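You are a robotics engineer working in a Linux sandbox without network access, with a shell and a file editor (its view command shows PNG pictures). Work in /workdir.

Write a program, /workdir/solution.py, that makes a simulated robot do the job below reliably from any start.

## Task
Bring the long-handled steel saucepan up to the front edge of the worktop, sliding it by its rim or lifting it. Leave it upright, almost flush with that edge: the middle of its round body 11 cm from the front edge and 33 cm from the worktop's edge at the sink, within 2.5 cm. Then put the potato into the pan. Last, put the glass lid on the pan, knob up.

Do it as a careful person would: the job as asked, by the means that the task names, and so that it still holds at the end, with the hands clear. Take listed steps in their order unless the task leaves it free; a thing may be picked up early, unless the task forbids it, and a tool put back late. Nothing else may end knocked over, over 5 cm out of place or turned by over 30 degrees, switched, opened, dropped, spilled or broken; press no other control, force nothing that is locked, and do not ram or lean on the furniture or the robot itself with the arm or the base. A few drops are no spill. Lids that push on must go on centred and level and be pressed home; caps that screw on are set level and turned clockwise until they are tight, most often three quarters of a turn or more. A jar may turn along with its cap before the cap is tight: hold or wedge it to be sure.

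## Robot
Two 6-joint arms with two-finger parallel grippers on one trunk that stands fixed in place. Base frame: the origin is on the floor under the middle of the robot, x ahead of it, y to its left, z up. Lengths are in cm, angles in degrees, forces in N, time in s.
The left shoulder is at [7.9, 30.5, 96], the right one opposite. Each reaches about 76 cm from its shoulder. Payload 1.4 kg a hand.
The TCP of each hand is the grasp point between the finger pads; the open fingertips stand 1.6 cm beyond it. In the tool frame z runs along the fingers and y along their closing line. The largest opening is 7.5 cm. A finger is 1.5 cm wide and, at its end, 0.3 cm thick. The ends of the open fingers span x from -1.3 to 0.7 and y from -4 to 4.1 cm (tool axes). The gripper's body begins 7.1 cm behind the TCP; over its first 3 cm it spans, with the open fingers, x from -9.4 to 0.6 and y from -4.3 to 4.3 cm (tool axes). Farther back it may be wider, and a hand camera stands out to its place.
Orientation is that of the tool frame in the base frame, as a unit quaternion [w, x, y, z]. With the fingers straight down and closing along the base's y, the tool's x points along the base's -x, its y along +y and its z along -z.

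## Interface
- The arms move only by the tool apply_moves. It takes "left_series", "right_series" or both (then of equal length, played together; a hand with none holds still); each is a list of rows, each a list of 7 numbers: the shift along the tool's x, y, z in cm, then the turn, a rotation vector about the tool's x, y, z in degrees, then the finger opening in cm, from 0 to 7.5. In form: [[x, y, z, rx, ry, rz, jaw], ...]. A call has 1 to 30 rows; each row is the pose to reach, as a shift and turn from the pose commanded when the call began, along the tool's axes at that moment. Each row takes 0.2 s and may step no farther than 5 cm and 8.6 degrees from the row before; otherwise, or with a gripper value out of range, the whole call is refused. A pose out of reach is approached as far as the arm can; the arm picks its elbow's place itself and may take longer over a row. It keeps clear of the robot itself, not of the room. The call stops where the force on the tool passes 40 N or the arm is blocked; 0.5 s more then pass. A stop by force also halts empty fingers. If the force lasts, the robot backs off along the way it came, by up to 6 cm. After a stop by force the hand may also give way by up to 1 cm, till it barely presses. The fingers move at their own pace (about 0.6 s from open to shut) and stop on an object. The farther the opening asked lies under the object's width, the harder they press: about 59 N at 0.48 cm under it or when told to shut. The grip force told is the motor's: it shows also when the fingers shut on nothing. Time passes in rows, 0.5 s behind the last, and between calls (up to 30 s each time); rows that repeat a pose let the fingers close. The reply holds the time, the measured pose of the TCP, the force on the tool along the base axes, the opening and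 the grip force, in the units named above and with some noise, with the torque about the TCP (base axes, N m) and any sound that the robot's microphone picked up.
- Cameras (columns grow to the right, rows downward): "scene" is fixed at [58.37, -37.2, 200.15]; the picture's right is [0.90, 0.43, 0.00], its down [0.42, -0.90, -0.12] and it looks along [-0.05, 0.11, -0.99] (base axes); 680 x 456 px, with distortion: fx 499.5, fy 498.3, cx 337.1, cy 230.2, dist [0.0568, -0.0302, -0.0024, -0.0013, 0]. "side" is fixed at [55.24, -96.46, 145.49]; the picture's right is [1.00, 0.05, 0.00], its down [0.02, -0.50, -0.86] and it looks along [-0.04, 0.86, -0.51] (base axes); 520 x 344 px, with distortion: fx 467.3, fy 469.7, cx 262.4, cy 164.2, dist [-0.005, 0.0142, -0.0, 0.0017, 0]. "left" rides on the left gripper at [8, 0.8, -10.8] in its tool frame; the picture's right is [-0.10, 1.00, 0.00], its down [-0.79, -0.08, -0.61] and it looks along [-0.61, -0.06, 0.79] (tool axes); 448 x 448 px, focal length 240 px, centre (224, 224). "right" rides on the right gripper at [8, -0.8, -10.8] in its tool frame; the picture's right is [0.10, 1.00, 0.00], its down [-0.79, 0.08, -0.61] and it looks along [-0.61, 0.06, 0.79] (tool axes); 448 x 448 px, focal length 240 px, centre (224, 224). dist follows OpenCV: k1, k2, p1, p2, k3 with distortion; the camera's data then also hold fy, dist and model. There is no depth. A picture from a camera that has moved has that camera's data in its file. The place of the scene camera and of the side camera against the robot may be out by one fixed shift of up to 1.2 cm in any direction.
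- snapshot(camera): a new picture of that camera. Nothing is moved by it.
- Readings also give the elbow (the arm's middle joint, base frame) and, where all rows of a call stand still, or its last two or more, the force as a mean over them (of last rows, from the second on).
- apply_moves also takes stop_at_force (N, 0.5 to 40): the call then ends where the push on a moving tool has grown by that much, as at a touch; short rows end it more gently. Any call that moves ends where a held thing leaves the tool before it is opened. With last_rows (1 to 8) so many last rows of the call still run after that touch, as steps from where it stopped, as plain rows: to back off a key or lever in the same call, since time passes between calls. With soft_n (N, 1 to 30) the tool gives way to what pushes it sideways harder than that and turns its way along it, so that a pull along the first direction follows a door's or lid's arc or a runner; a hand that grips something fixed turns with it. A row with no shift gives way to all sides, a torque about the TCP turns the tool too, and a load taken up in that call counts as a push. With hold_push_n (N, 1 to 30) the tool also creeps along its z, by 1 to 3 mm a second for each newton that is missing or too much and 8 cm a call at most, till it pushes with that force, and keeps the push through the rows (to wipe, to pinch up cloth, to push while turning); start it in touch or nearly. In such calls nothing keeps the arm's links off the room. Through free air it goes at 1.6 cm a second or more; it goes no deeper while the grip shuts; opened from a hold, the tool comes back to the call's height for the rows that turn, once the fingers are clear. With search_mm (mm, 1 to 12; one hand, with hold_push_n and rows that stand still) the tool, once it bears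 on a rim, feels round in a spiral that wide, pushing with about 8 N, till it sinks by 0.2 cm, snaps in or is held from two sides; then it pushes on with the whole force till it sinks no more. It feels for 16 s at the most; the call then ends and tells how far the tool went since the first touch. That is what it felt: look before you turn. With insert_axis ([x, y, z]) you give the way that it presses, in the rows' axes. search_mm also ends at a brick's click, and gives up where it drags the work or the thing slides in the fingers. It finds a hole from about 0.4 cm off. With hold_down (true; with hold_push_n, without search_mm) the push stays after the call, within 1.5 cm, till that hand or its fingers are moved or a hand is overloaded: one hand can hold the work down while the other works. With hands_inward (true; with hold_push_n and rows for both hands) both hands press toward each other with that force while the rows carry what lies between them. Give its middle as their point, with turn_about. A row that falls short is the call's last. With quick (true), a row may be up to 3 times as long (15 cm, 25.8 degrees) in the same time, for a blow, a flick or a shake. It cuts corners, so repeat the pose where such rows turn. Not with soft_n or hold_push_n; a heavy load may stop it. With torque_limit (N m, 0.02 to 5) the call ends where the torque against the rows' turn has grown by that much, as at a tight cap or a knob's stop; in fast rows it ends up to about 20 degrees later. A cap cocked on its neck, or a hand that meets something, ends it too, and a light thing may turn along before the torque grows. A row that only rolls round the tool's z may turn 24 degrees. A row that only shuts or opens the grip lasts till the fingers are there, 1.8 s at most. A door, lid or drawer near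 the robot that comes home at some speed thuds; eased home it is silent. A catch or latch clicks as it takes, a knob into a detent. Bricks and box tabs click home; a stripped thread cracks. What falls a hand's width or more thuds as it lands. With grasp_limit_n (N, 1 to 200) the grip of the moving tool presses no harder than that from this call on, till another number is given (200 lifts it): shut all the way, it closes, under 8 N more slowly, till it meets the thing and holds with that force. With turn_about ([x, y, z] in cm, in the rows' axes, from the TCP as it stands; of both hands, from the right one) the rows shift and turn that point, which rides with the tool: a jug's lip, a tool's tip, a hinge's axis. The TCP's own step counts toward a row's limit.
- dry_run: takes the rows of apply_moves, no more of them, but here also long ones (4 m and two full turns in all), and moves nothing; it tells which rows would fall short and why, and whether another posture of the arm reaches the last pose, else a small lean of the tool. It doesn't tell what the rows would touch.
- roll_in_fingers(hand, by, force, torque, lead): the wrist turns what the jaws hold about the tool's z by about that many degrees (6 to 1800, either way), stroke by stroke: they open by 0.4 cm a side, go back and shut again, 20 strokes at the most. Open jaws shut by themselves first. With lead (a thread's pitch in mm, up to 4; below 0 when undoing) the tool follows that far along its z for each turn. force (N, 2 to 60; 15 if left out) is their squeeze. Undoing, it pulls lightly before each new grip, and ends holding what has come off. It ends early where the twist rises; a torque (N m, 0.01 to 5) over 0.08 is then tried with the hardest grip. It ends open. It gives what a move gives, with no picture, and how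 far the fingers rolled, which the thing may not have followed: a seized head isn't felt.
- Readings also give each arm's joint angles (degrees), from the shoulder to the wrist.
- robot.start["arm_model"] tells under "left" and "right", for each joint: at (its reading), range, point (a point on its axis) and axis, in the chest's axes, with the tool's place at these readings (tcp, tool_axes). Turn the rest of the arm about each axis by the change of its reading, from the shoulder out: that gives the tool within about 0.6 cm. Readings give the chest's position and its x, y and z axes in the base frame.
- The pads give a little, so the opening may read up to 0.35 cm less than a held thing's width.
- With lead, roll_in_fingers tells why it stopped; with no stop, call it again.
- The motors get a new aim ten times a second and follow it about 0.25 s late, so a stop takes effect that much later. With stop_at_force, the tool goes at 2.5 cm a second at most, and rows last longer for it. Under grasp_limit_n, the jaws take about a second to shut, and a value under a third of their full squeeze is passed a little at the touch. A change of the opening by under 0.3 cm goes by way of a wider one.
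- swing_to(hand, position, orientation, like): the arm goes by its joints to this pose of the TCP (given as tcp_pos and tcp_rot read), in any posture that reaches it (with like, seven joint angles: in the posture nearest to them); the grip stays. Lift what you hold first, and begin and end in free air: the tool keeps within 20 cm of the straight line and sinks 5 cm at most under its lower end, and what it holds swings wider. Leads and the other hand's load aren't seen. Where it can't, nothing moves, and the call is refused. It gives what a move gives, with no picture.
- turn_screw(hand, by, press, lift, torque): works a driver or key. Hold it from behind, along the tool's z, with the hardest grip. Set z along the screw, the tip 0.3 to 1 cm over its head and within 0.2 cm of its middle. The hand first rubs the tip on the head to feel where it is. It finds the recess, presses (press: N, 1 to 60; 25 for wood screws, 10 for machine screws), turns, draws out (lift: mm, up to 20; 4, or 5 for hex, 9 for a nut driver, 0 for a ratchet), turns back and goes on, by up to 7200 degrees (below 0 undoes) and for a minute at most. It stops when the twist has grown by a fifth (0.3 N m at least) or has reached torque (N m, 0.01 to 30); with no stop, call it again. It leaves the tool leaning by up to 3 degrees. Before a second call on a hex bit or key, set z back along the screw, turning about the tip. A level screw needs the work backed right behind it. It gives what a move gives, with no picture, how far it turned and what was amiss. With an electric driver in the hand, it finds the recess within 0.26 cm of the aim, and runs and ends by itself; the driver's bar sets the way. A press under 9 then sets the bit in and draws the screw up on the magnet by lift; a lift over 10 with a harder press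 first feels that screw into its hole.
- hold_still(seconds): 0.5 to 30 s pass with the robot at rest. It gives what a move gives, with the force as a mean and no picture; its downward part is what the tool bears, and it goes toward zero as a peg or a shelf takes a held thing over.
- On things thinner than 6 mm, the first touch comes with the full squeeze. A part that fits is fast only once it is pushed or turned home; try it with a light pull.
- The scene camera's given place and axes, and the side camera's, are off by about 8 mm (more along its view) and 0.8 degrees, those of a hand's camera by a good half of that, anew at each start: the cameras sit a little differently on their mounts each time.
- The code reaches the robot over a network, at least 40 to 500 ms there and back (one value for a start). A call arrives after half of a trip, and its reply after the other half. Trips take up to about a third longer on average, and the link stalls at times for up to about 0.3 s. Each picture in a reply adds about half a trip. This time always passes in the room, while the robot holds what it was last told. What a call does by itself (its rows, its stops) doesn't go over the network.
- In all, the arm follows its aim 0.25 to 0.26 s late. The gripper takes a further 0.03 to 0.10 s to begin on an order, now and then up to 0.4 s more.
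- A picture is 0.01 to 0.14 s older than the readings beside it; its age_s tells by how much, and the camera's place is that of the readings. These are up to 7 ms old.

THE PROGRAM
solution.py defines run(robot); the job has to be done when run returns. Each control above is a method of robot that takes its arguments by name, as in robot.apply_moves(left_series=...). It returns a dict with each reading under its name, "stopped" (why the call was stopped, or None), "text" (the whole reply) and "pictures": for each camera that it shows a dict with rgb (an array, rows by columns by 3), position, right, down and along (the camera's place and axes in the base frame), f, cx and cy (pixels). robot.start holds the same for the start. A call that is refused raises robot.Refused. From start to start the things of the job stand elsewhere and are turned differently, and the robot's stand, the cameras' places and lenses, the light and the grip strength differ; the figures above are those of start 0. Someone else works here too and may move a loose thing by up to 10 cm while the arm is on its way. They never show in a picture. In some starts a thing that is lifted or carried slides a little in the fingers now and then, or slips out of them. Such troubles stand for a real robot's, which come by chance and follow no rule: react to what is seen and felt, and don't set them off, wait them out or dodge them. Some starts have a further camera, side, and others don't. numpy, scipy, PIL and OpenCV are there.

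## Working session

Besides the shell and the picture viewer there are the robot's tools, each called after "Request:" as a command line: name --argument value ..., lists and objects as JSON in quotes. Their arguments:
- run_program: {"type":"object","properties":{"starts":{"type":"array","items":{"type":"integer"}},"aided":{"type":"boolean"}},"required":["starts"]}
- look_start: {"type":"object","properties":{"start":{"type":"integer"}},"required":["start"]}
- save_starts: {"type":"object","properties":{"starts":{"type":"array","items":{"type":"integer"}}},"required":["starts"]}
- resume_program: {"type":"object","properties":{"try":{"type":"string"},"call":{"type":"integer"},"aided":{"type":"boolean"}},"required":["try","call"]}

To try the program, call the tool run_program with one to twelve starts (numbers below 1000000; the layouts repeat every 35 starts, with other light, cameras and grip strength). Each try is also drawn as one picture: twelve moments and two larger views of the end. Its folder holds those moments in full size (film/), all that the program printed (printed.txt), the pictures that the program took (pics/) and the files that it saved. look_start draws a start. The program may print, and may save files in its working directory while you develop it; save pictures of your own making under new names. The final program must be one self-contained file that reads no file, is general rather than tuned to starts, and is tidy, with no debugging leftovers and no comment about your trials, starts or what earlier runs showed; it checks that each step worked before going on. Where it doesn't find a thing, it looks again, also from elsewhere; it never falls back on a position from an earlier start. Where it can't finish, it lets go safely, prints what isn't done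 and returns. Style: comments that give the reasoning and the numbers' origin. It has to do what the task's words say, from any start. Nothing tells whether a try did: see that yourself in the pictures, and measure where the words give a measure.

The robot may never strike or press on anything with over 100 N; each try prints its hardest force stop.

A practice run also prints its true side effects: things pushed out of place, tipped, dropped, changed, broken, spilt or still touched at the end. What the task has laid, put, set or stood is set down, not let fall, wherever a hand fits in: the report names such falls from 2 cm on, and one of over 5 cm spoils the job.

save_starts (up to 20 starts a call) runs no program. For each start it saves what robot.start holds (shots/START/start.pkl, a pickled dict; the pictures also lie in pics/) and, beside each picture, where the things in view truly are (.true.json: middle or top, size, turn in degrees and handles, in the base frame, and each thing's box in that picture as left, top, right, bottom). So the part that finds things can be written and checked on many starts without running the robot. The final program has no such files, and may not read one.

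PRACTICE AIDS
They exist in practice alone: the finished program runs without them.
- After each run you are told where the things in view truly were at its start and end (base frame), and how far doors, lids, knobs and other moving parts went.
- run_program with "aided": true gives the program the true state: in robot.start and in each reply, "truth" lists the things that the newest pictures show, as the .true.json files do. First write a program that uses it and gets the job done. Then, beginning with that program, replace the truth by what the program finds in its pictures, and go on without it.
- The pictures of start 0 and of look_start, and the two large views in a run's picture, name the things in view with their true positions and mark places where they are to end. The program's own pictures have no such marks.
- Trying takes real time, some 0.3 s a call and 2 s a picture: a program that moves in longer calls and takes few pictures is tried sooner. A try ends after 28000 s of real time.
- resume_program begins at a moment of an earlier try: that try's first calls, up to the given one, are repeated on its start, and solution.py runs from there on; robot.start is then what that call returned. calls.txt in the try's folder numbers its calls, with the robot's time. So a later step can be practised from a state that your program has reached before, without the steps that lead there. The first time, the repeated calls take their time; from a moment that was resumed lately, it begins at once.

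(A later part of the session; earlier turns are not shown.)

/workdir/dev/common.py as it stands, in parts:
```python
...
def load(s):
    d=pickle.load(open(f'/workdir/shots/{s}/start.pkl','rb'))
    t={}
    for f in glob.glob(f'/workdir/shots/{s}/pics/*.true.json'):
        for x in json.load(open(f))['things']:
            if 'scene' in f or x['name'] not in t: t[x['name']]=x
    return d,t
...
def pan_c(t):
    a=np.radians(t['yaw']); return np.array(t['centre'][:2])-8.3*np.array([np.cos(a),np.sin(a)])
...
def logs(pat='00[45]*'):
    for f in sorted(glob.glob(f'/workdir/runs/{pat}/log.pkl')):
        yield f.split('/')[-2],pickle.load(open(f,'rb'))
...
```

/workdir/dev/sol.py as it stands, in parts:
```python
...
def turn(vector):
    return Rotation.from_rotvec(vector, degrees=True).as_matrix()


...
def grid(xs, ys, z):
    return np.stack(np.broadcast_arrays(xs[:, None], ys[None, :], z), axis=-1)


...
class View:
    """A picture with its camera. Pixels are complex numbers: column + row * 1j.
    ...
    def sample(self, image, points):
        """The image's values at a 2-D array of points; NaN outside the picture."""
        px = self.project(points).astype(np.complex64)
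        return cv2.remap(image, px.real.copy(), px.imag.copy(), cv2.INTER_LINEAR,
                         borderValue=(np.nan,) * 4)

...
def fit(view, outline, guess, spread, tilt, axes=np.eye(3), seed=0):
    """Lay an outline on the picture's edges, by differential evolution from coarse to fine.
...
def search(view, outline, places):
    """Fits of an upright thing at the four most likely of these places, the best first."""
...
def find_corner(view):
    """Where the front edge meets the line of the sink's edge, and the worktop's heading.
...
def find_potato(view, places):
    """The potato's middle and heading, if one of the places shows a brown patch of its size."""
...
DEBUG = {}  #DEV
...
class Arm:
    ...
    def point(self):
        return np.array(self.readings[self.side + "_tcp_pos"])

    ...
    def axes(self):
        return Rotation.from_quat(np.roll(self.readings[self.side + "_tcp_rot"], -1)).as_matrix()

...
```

View /workdir/dev/v1.png

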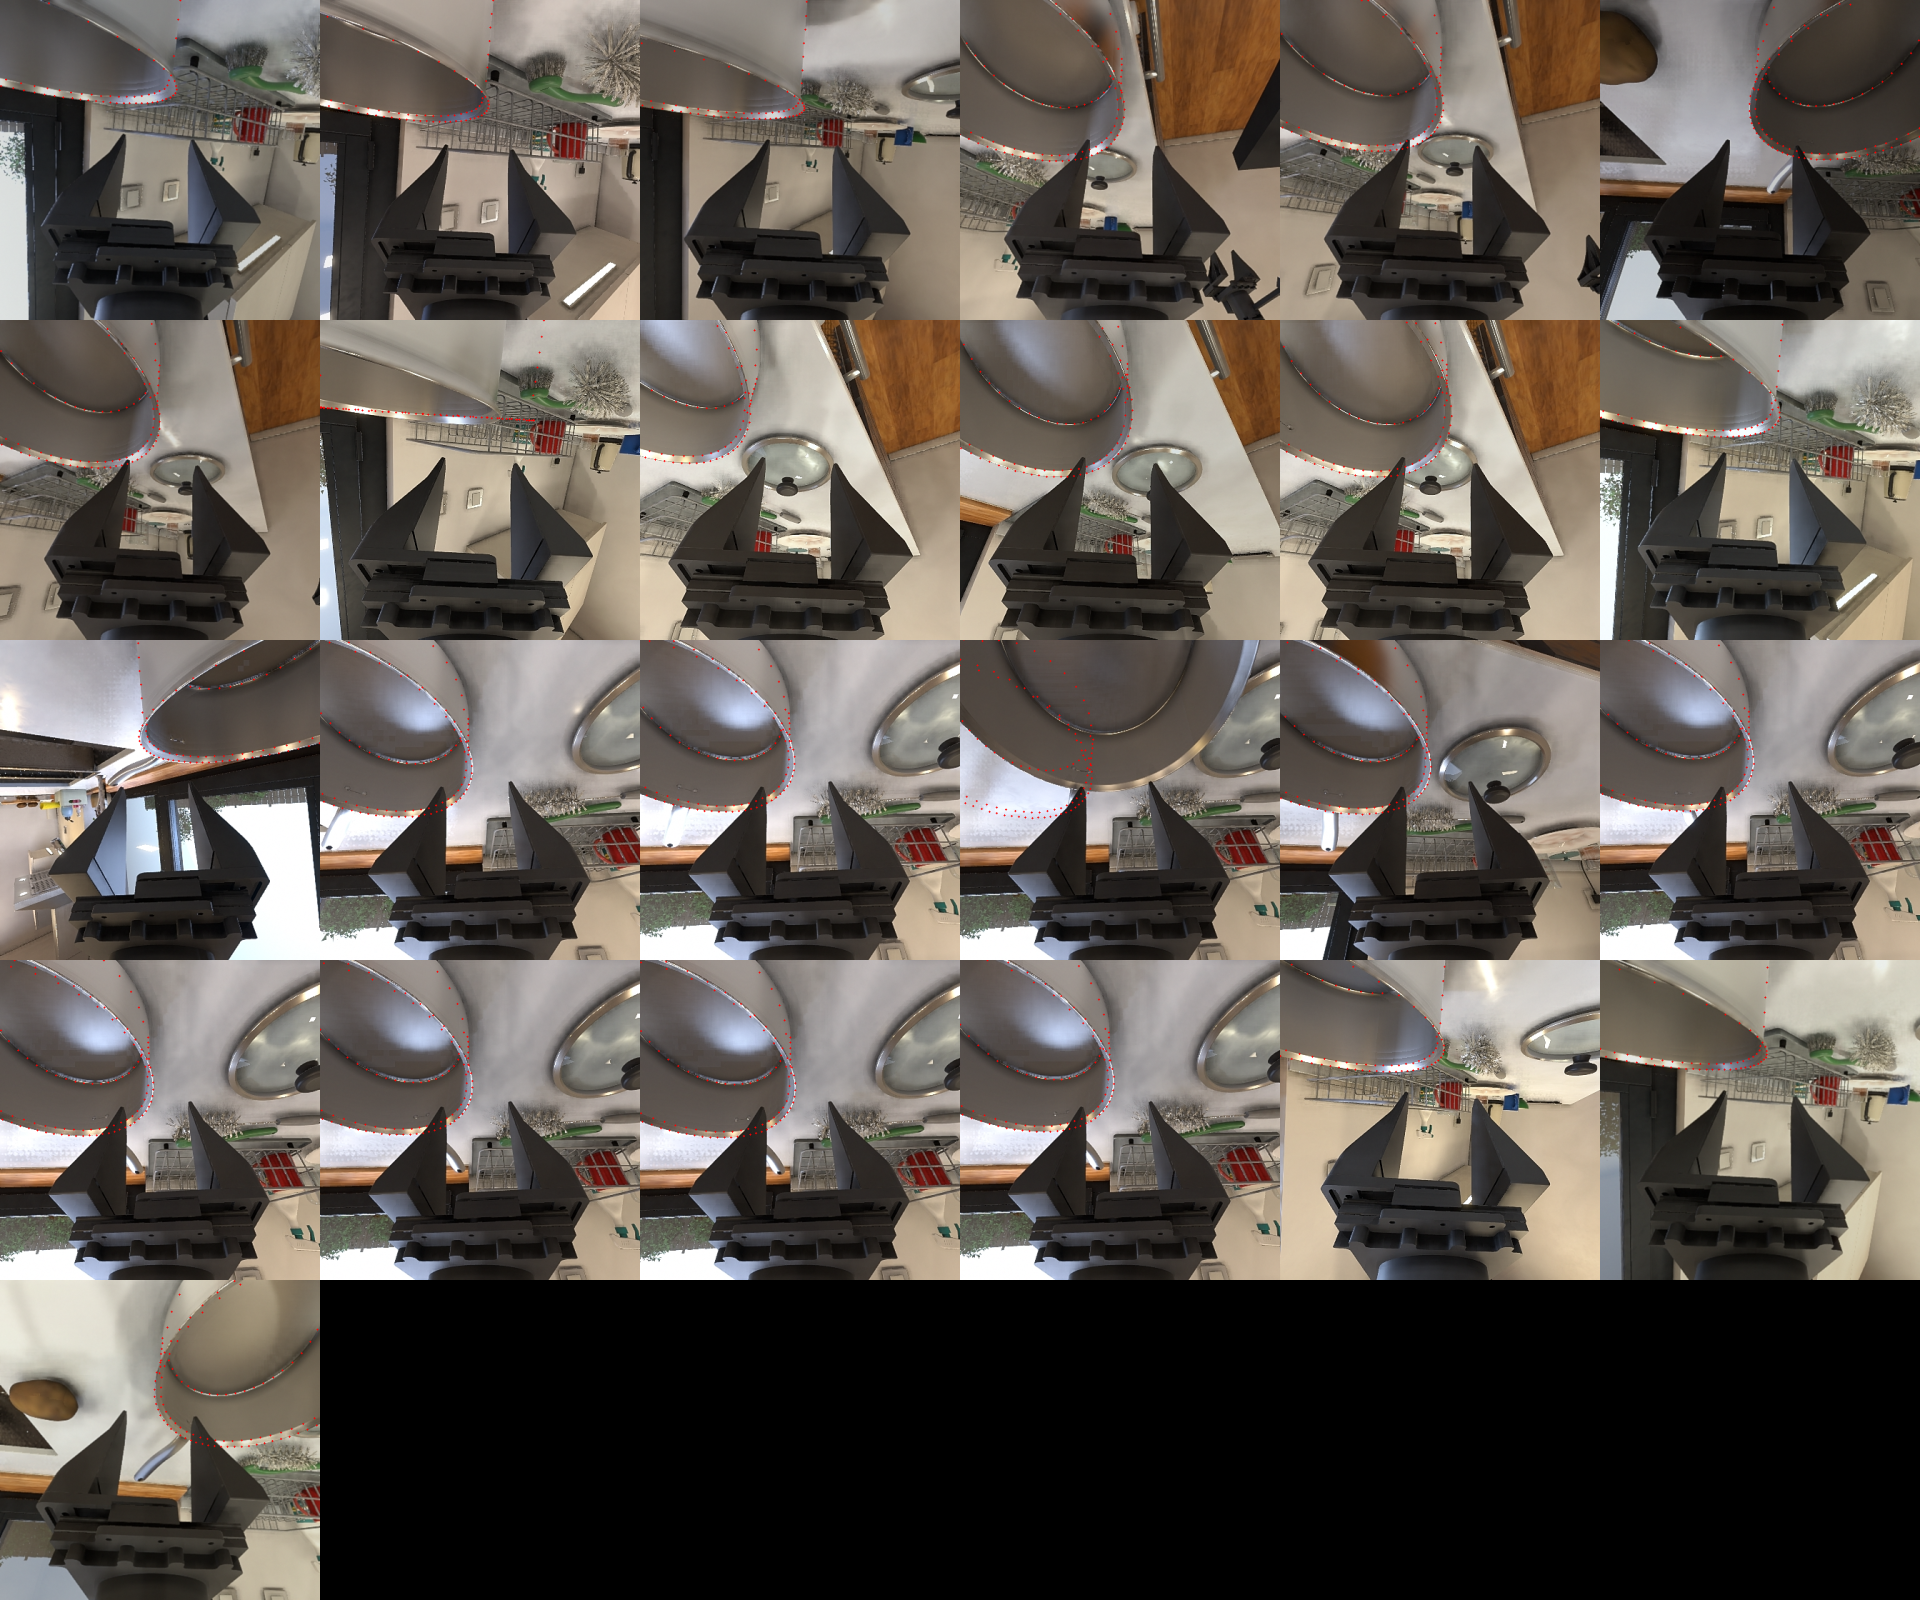

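```bash
cd /workdir/dev; cat u1.py; cat > v2.py <<'E'
from common import *
import sol as S, time
def knob(v,f):
    a=np.arange(24)*2*np.pi/24
    g=np.log(v.rgb.mean(2)+10)
    i,o=[np.nanmedian(v.sample(g,(np.c_[r*np.cos(a),r*np.sin(a),np.full(24,S.KNOB_H)]@f.axes.T+f.point)[None])) for r in (1.2,3.0)]
    return o-i
D=[]
for name,L in logs('00[67]*'):
    s=int(name.split('start')[1]); d,T=load(s)
    wt=[t for k,t in T.items() if 'worktop' in k or 'counter' in k]
    goal=np.array(wt[0]['top'][:2])+[-3,-42]
    pics=[e for e in L if e.get('cam')=='scene']
    c,h=S.find_corner(S.View(pics[0]['pic'])); g=c+S.turn(S.UP*h)@[11,33,0]
    e=pics[-1]; v=S.View(e['pic']); t=time.time()
    P=lambda z:c+S.grid(np.arange(2,52,.8),np.arange(0,80,.8),z-90).reshape(-1,3)@S.turn(S.UP*h).T
    print(name,'true off',pan_c(e['T']['saucepan'])-goal,'lid z',e['T']['saucepan lid']['centre'][2])
    for e in pics[0],pics[-2],pics[-1]:
      v=S.View(e['pic'])
      for z in (90,S.RIM_Z-.75):
        fs=S.search(v,S.lid_outline,P(z)); print('   ',z,[(tuple((f.point-g)[:2].round(1).tolist()),round(float(f.score),2),round(float(knob(v,f)),2)) for f in fs[:2]])
    if e['T']['saucepan lid']['centre'][2]>100: D.append(np.array(e['T']['saucepan lid']['centre'][:2])-goal-(fs[0].point-g)[:2])
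print(np.array(D),np.mean(D,0),np.std(D,0))
E
python3 v2.py
```

```text
from common import *
from sol import *
import sol,sys,time
def cases():
    for s in range(40):
        d,t=load(s); yield str(s),d['pictures']['scene'],t
    for n,L in logs():
        for e in [e for e in L if e['tag']=='clear' and e['cam']=='scene'][-2:-1]: yield n[9:]+'b',e['pic'],e['T']
for n,pic,T in cases():
    t=time.time();v=View(pic); c,h=find_corner(v)
    c0=np.array(T['bottle brush']['centre'][:2])+[-30.5,-63] if 'bottle brush' in T else np.array(T['long worktop']['top'][:2])+[-14,-75]
    G=lambda z,st=.8: grid(c[0]+np.arange(2,52,st),c[1]+np.arange(0,80,st),z).reshape(-1,3)
    P=search(v,pan_outline,G(RIM_Z)); Ld=search(v,lid_outline,G(TOP)); po=find_potato(v,G(TOP+2.65))
    pe=lambda f:f.point[:2]-pan_c(T['saucepan']); le=lambda f:f.point[:2]-T['saucepan lid']['centre'][:2]
    e0=c[:2]-c0
    print(n,'cor',e0,h,'| pan',pe(P[0])-e0,'%.2f/%.2f'%(P[0].score,max([f.score for f in P if length(pe(f))>6]+[0])),wrap(find_handle(v,P[0].point)-T['saucepan']['yaw']),'| lid',le(Ld[0])-e0,'%.2f/%.2f'%(Ld[0].score,max([f.score for f in Ld if length(le(f))>6]+[0])),'| pot',po and (po[0][:2]-T['potato']['centre'][:2]-e0),po and round(wrap(2*(po[1]-T['potato']['yaw']))/2),'%.2f %.0f'%(DEBUG['contrast'],DEBUG['area']),'%.1fs'%(time.time()-t))
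007_start0 true off [ 0.74 -0.68] lid z 101.5
    90 [((6.0, 23.8), 0.48, 0.79), ((27.9, -5.2), 0.24, -0.02)]
    98.65 [((6.6, 20.5), 0.32, 0.81), ((27.9, -5.1), 0.23, -0.03)]
    90 [((6.0, 23.9), 0.49, 0.8), ((-0.0, 0.5), 0.29, -0.07)]
    98.65 [((6.5, 20.5), 0.33, 0.8), ((-0.1, 0.3), 0.26, 0.58)]
    90 [((-1.0, 1.7), 0.3, 0.22), ((-1.1, 1.7), 0.22, 0.2)]
    98.65 [((0.3, 0.0), 0.45, 0.17), ((0.3, 0.0), 0.37, 0.17)]
007_start10 true off [-0.64 -0.36] lid z 101.5
    90 [((5.6, 23.8), 0.49, 0.8), ((28.2, -1.3), 0.24, -0.01)]
    98.65 [((27.8, -1.5), 0.3, -0.02), ((5.9, 21.9), 0.26, 0.79)]
    90 [((5.6, 23.8), 0.48, 0.79), ((-1.1, 0.2), 0.27, -0.21)]
    98.65 [((5.9, 21.9), 0.26, 0.78), ((-1.6, 0.4), 0.25, -0.26)]
    90 [((-2.3, -0.1), 0.31, -0.34), ((-2.3, -0.1), 0.22, -0.34)]
    98.65 [((-1.1, -0.0), 0.38, -0.34), ((-1.0, 0.0), 0.31, -0.35)]
007_start11 true off [ 0.54 -0.35] lid z 101.6
    90 [((3.5, 29.2), 0.51, 0.82), ((18.9, -5.8), 0.27, -0.01)]
    98.65 [((4.1, 26.7), 0.3, 0.81), ((19.5, -6.1), 0.24, 0.0)]
    90 [((3.5, 29.2), 0.51, 0.83), ((0.1, 0.2), 0.29, -0.2)]
    98.65 [((-0.4, -0.1), 0.3, 0.89), ((4.1, 26.7), 0.3, 0.8)]
    90 [((-0.3, 0.7), 0.28, -0.08), ((-1.7, -0.7), 0.25, 0.15)]
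    98.65 [((0.2, 0.0), 0.38, 0.47), ((3.8, 0.9), 0.15, 0.53)]
007_start18 true off [ 1.3 -0.5] lid z 101.5
    90 [((4.6, 19.8), 0.48, 0.79), ((24.1, -5.5), 0.22, -0.02)]
    98.65 [((5.4, 18.4), 0.23, 0.87), ((24.3, -5.4), 0.21, -0.03)]
    90 [((4.6, 19.8), 0.49, 0.79), ((0.8, 0.1), 0.3, -0.18)]
    98.65 [((0.3, -0.4), 0.28, 0.95), ((5.7, 18.4), 0.23, 0.91)]
    90 [((0.0, -0.6), 0.26, -0.17), ((-1.0, -0.7), 0.23, 0.6)]
    98.65 [((0.8, -0.2), 0.4, 0.8), ((0.8, -0.2), 0.34, 0.7)]
007_start23 true off [0.18 0.36] lid z 101.5
    90 [((5.4, 25.7), 0.52, 0.93), ((24.7, -5.9), 0.21, -0.21)]
    98.65 [((2.1, 25.0), 0.31, 0.92), ((24.7, -6.3), 0.29, 0.1)]
    90 [((5.4, 25.7), 0.52, 0.93), ((-0.2, 0.7), 0.24, -0.16)]
    98.65 [((2.1, 25.0), 0.31, 0.92), ((0.4, 0.4), 0.26, 0.01)]
    90 [((3.1, -1.1), 0.27, 0.22), ((2.8, -1.2), 0.2, 0.24)]
    98.65 [((0.2, 0.5), 0.44, 0.21), ((-2.8, 3.5), 0.15, 0.29)]
007_start27 true off [ 2.65 -0.31] lid z 92.9
    90 [((4.9, 29.5), 0.5, 0.84), ((24.9, -1.5), 0.29, -0.01)]
    98.65 [((25.3, -1.5), 0.3, -0.02), ((6.4, 26.6), 0.28, 0.85)]
    90 [((4.9, 29.5), 0.51, 0.87), ((2.5, 0.0), 0.19, -0.03)]
    98.65 [((6.5, 26.6), 0.31, 0.84), ((2.6, -0.5), 0.19, -0.14)]
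    90 [((4.9, 29.5), 0.51, 0.87), ((-0.8, -0.7), 0.19, -0.14)]
    98.65 [((6.5, 26.6), 0.3, 0.87), ((1.6, 0.1), 0.21, -0.17)]
007_start31 true off [0.98 0.66] lid z 101.5
    90 [((4.0, 24.7), 0.51, 0.9), ((22.8, -3.9), 0.25, -0.06)]
    98.65 [((1.6, 22.9), 0.28, 0.87), ((22.7, -3.9), 0.26, -0.01)]
    90 [((3.9, 24.7), 0.5, 0.9), ((1.5, 1.2), 0.27, -0.12)]
    98.65 [((0.9, 0.5), 0.29, 0.11), ((1.7, 22.9), 0.28, 0.89)]
    90 [((2.8, 0.4), 0.27, 0.26), ((2.9, 0.4), 0.2, 0.29)]
    98.65 [((0.7, 0.8), 0.39, 0.24), ((-3.2, -0.1), 0.16, 0.14)]
007_start7 true off [-0.17 -1.64] lid z 101.5
    90 [((5.1, 13.8), 0.53, 0.88), ((24.8, -11.3), 0.24, -0.02)]
    98.65 [((25.2, -11.5), 0.33, -0.02), ((5.1, 13.4), 0.29, 0.97)]
    90 [((5.4, 21.5), 0.53, 0.83), ((-0.4, -1.2), 0.29, -0.08)]
    98.65 [((4.9, 20.6), 0.26, 0.81), ((-1.6, -1.1), 0.26, 0.52)]
    90 [((-0.7, -2.4), 0.36, 0.72), ((-0.5, -1.4), 0.26, 0.03)]
    98.65 [((-0.5, -1.3), 0.47, 0.47), ((-0.6, -1.3), 0.39, 0.38)]
[[ 0.41 -0.75]
 [ 0.39 -0.46]
 [ 0.39 -0.51]
 [ 0.37 -0.15]
 [ 0.12 -0.11]
 [ 0.32 -0.2 ]
 [ 0.39 -0.33]] [ 0.34 -0.36] [0.09 0.21]
```

```bash
cd /workdir/dev; mkdir -p bak1; cp p?_*.py tail.py bak1/; cat u5.py; cat > v3.py <<'E'
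from common import *
import sol as S, time
for name,L in logs('00[67]*'):
    pics=[e for e in L if e.get('cam')=='scene']
    c,h=S.find_corner(S.View(pics[0]['pic'])); g=c+S.turn(S.UP*h)@[11,33,0]
    P=lambda z:c+S.grid(np.arange(2,52,.8),np.arange(0,80,.8),z-90).reshape(-1,3)@S.turn(S.UP*h).T
    out=[]
    for e in pics[-2],pics[-1]:
      v=S.View(e['pic']); p=S.search(v,S.pan_outline,P(S.RIM_Z))[0]; l=S.fit(v,S.lid_outline,p.point-.75*S.UP,[.7,.7,0],0); po=S.find_potato(v,P(92.65))
      out+=[(p.point-g)[:2],'%.2f'%p.score,(l.point-g)[:2],'%.2f'%l.score,po and (po[0]-g)[:2],'%.2f'%S.DEBUG['contrast'],'|']
    print(name,*out)
print('side')
for s in range(20):
    d,T=load(s)
    if 'side' not in d['pictures']: continue
    v=S.View(d['pictures']['side']); r=S.find_corner(v); c,h=S.find_corner(S.View(d['pictures']['scene']))
    P=lambda z:c+S.grid(np.arange(2,52,.8),np.arange(0,80,.8),z-90).reshape(-1,3)@S.turn(S.UP*h).T
    p=S.search(v,S.pan_outline,P(S.RIM_Z))[0]; l=S.search(v,S.lid_outline,P(90))[0]; po=S.find_potato(v,P(92.65))
    print(s,r and ((r[0]-c)[:2],r[1]),p.point[:2]-pan_c(T['saucepan']),'%.2f'%p.score,l.point[:2]-T['saucepan lid']['centre'][:2],'%.2f'%l.score,po and po[0][:2]-T['potato']['centre'][:2])
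E
python3 v3.py
```

```text
from common import *
from sol import *
import time
class Rb: pass
for s in range(35):
    d,T=load(s); r=Rb(); r.start=d; j=Job(r); goal=at(np.array(T['bottle brush']['centre'])+[-19.5,-30,0],TOP)
    th=Things(goal,at(pan_c(T['saucepan']),RIM_Z),T['saucepan']['yaw'],np.array(T['potato']['centre']),T['potato']['yaw']-6,at(T['saucepan lid']['centre'],TOP)); j.seen=th
    t=time.time(); a,p,R,sw=plan_slide(j.arms,th); t1=time.time()
    w=j.in_the_way(th.lid,10),j.in_the_way(th.potato,4.55)
    th=th._replace(pan=at(goal,RIM_Z),handle=th.handle+sw)
    if w[0]: th=th._replace(lid=at([th.lid[0],goal[1]+21],TOP))
    b,Q,o,Q2=plan_potato(j.arms,th,True); t2=time.time(); c,L,L2=plan_lid(j.arms,th,True); t3=time.time()
    ti=lambda R:round(angle_between(R[:,2],-UP))
    post=th.pan+4.45*UP+stand_off(L2)
    print(s,goal[:2],*map(int,w),'slide',a.side,ti(R),sw,'pot',b.side,ti(Q),round(np.degrees(Q[2,1])),ti(Q2),'lid',c.side,ti(L),round(c.slack(post,L2)),np.array([t1-t,t2-t1,t3-t2]))
007_start0 [ 0.21 -0.01] 0.45 [-0.03  0.38] 0.27 [ 0.41 -0.17] 0.27 | [0.69 0.1 ] 0.36 [0.29 0.05] 0.45 None 0.27 |
007_start10 [-0.95  0.1 ] 0.47 [-1.62  0.38] 0.26 [-1.87  0.15] 0.35 | [-1.43  0.04] 0.38 [-1.09 -0.04] 0.38 [-1.92  0.14] 0.23 |
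007_start11 [0.2  0.16] 0.54 [-0.35  0.02] 0.30 [0.42 0.27] 0.30 | [-0.18  0.12] 0.38 [ 0.24 -0.03] 0.38 [0.42 0.28] 0.21 |
007_start18 [0.74 0.03] 0.48 [ 0.24 -0.33] 0.28 [1.06 0.2 ] 0.34 | [ 0.58 -0.31] 0.36 [ 0.8  -0.29] 0.39 [1.4  0.09] 0.25 |
007_start23 [0.12 0.55] 0.42 [0.36 0.35] 0.26 [-0.02  0.4 ] 0.34 | [0.17 0.15] 0.31 [0.18 0.51] 0.44 [-0.15  0.46] 0.33 |
007_start27 [2.88 0.1 ] 0.34 [ 2.55 -0.43] 0.19 [  1.49 -29.31] 0.41 | [2.16 0.05] 0.36 [1.59 0.14] 0.21 [  1.48 -29.31] 0.42 |
007_start31 [0.69 0.69] 0.43 [0.87 0.42] 0.29 [0.28 1.1 ] 0.37 | [0.89 0.9 ] 0.33 [0.68 0.8 ] 0.39 [0.45 1.02] 0.35 |
007_start7 [-0.52 -1.21] 0.52 [-1.61 -1.03] 0.26 [-0.63 -0.4 ] 0.37 | [-0.5  -1.51] 0.44 [-0.49 -1.26] 0.47 [-0.63 -0.59] 0.28 |
side
0 (array([0.12, 1.99]), np.float64(0.25)) [0.91 3.38] 0.35 [0.13 4.13] 0.37 [0.02 2.  ]
1 (array([6.82, 2.03]), np.float64(-0.25)) [1.   2.34] 0.41 [0.81 2.84] 0.39 [0.27 1.3 ]
2 (array([-2.78,  0.15]), np.float64(0.0)) [-1.08  1.48] 0.40 [-2.1   2.17] 0.34 [-0.94  0.23]
3 (array([-0.19, -0.37]), np.float64(0.0)) [-0.21  0.72] 0.52 [-0.17  0.77] 0.39 [-0.18  0.03]
4 (array([-1.3 ,  0.69]), np.float64(0.25)) [-0.05  1.85] 0.47 [-0.38  1.82] 0.42 [0.04 0.84]
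5 (array([-0.15, -3.1 ]), np.float64(-0.5)) [-0.74 -3.26] 0.44 [-0.63 -1.32] 0.44 [-1.4  -2.92]
6 None [0.49 0.68] 0.57 [0.18 0.72] 0.44 [-0.1   0.19]
7 (array([ 1.63, -2.11]), np.float64(0.25)) [-0.54  1.5 ] 0.33 [-0.76  1.39] 0.45 [-0.56  0.61]
8 (array([  2.12, -45.92]), np.float64(0.5)) [ 1.09 -0.04] 0.52 [0.71 0.32] 0.47 [0.89 1.4 ]
9 (array([1.09, 1.29]), np.float64(0.25)) [0.63 0.73] 0.48 [0.39 0.11] 0.47 [0.59 2.08]
10 (array([-1.08, -3.01]), np.float64(-0.5)) [-0.1  -2.67] 0.35 [-0.4  -1.18] 0.37 [-0.81 -3.66]
11 (array([  0.32, -34.73]), np.float64(-0.25)) [-0.11 -3.02] 0.47 [-0.26 -1.82] 0.45 [-0.52 -1.35]
12 (array([ 5.99, -0.45]), np.float64(0.0)) [2.12 4.19] 0.27 [1.53 5.44] 0.28 [1.09 1.21]
13 (array([-4.15, -0.59]), np.float64(0.5)) [-1.33  1.07] 0.44 [-2.16  1.71] 0.33 [-1.2  -0.17]
14 (array([ -1.15, -33.4 ]), np.float64(-0.25)) [-0.98 -2.21] 0.46 [-1.12 -1.55] 0.43 [-1.54 -1.19]
15 (array([ 0.12, -0.56]), np.float64(0.25)) [0.46 2.03] 0.46 [-0.1   2.19] 0.37 [-0.04  0.63]
16 (array([ 0.16, -1.62]), np.float64(0.0)) [-1.   1.5] 0.37 [-1.09  1.82] 0.32 [-1.17  0.54]
17 (array([ 1.39, -2.77]), np.float64(-1.0)) [ 0.6  -0.53] 0.32 [ 1.54 -1.99] 0.28 [ 0.87 -0.39]
18 (array([-0.01, -1.8 ]), np.float64(-0.25)) [0.27 0.65] 0.51 [0.25 0.79] 0.38 [0.04 0.11]
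19 (array([4.05, 0.62]), np.float64(-0.5)) [1.25 1.85] 0.42 [1.   2.51] 0.43 [0.51 0.75]
```

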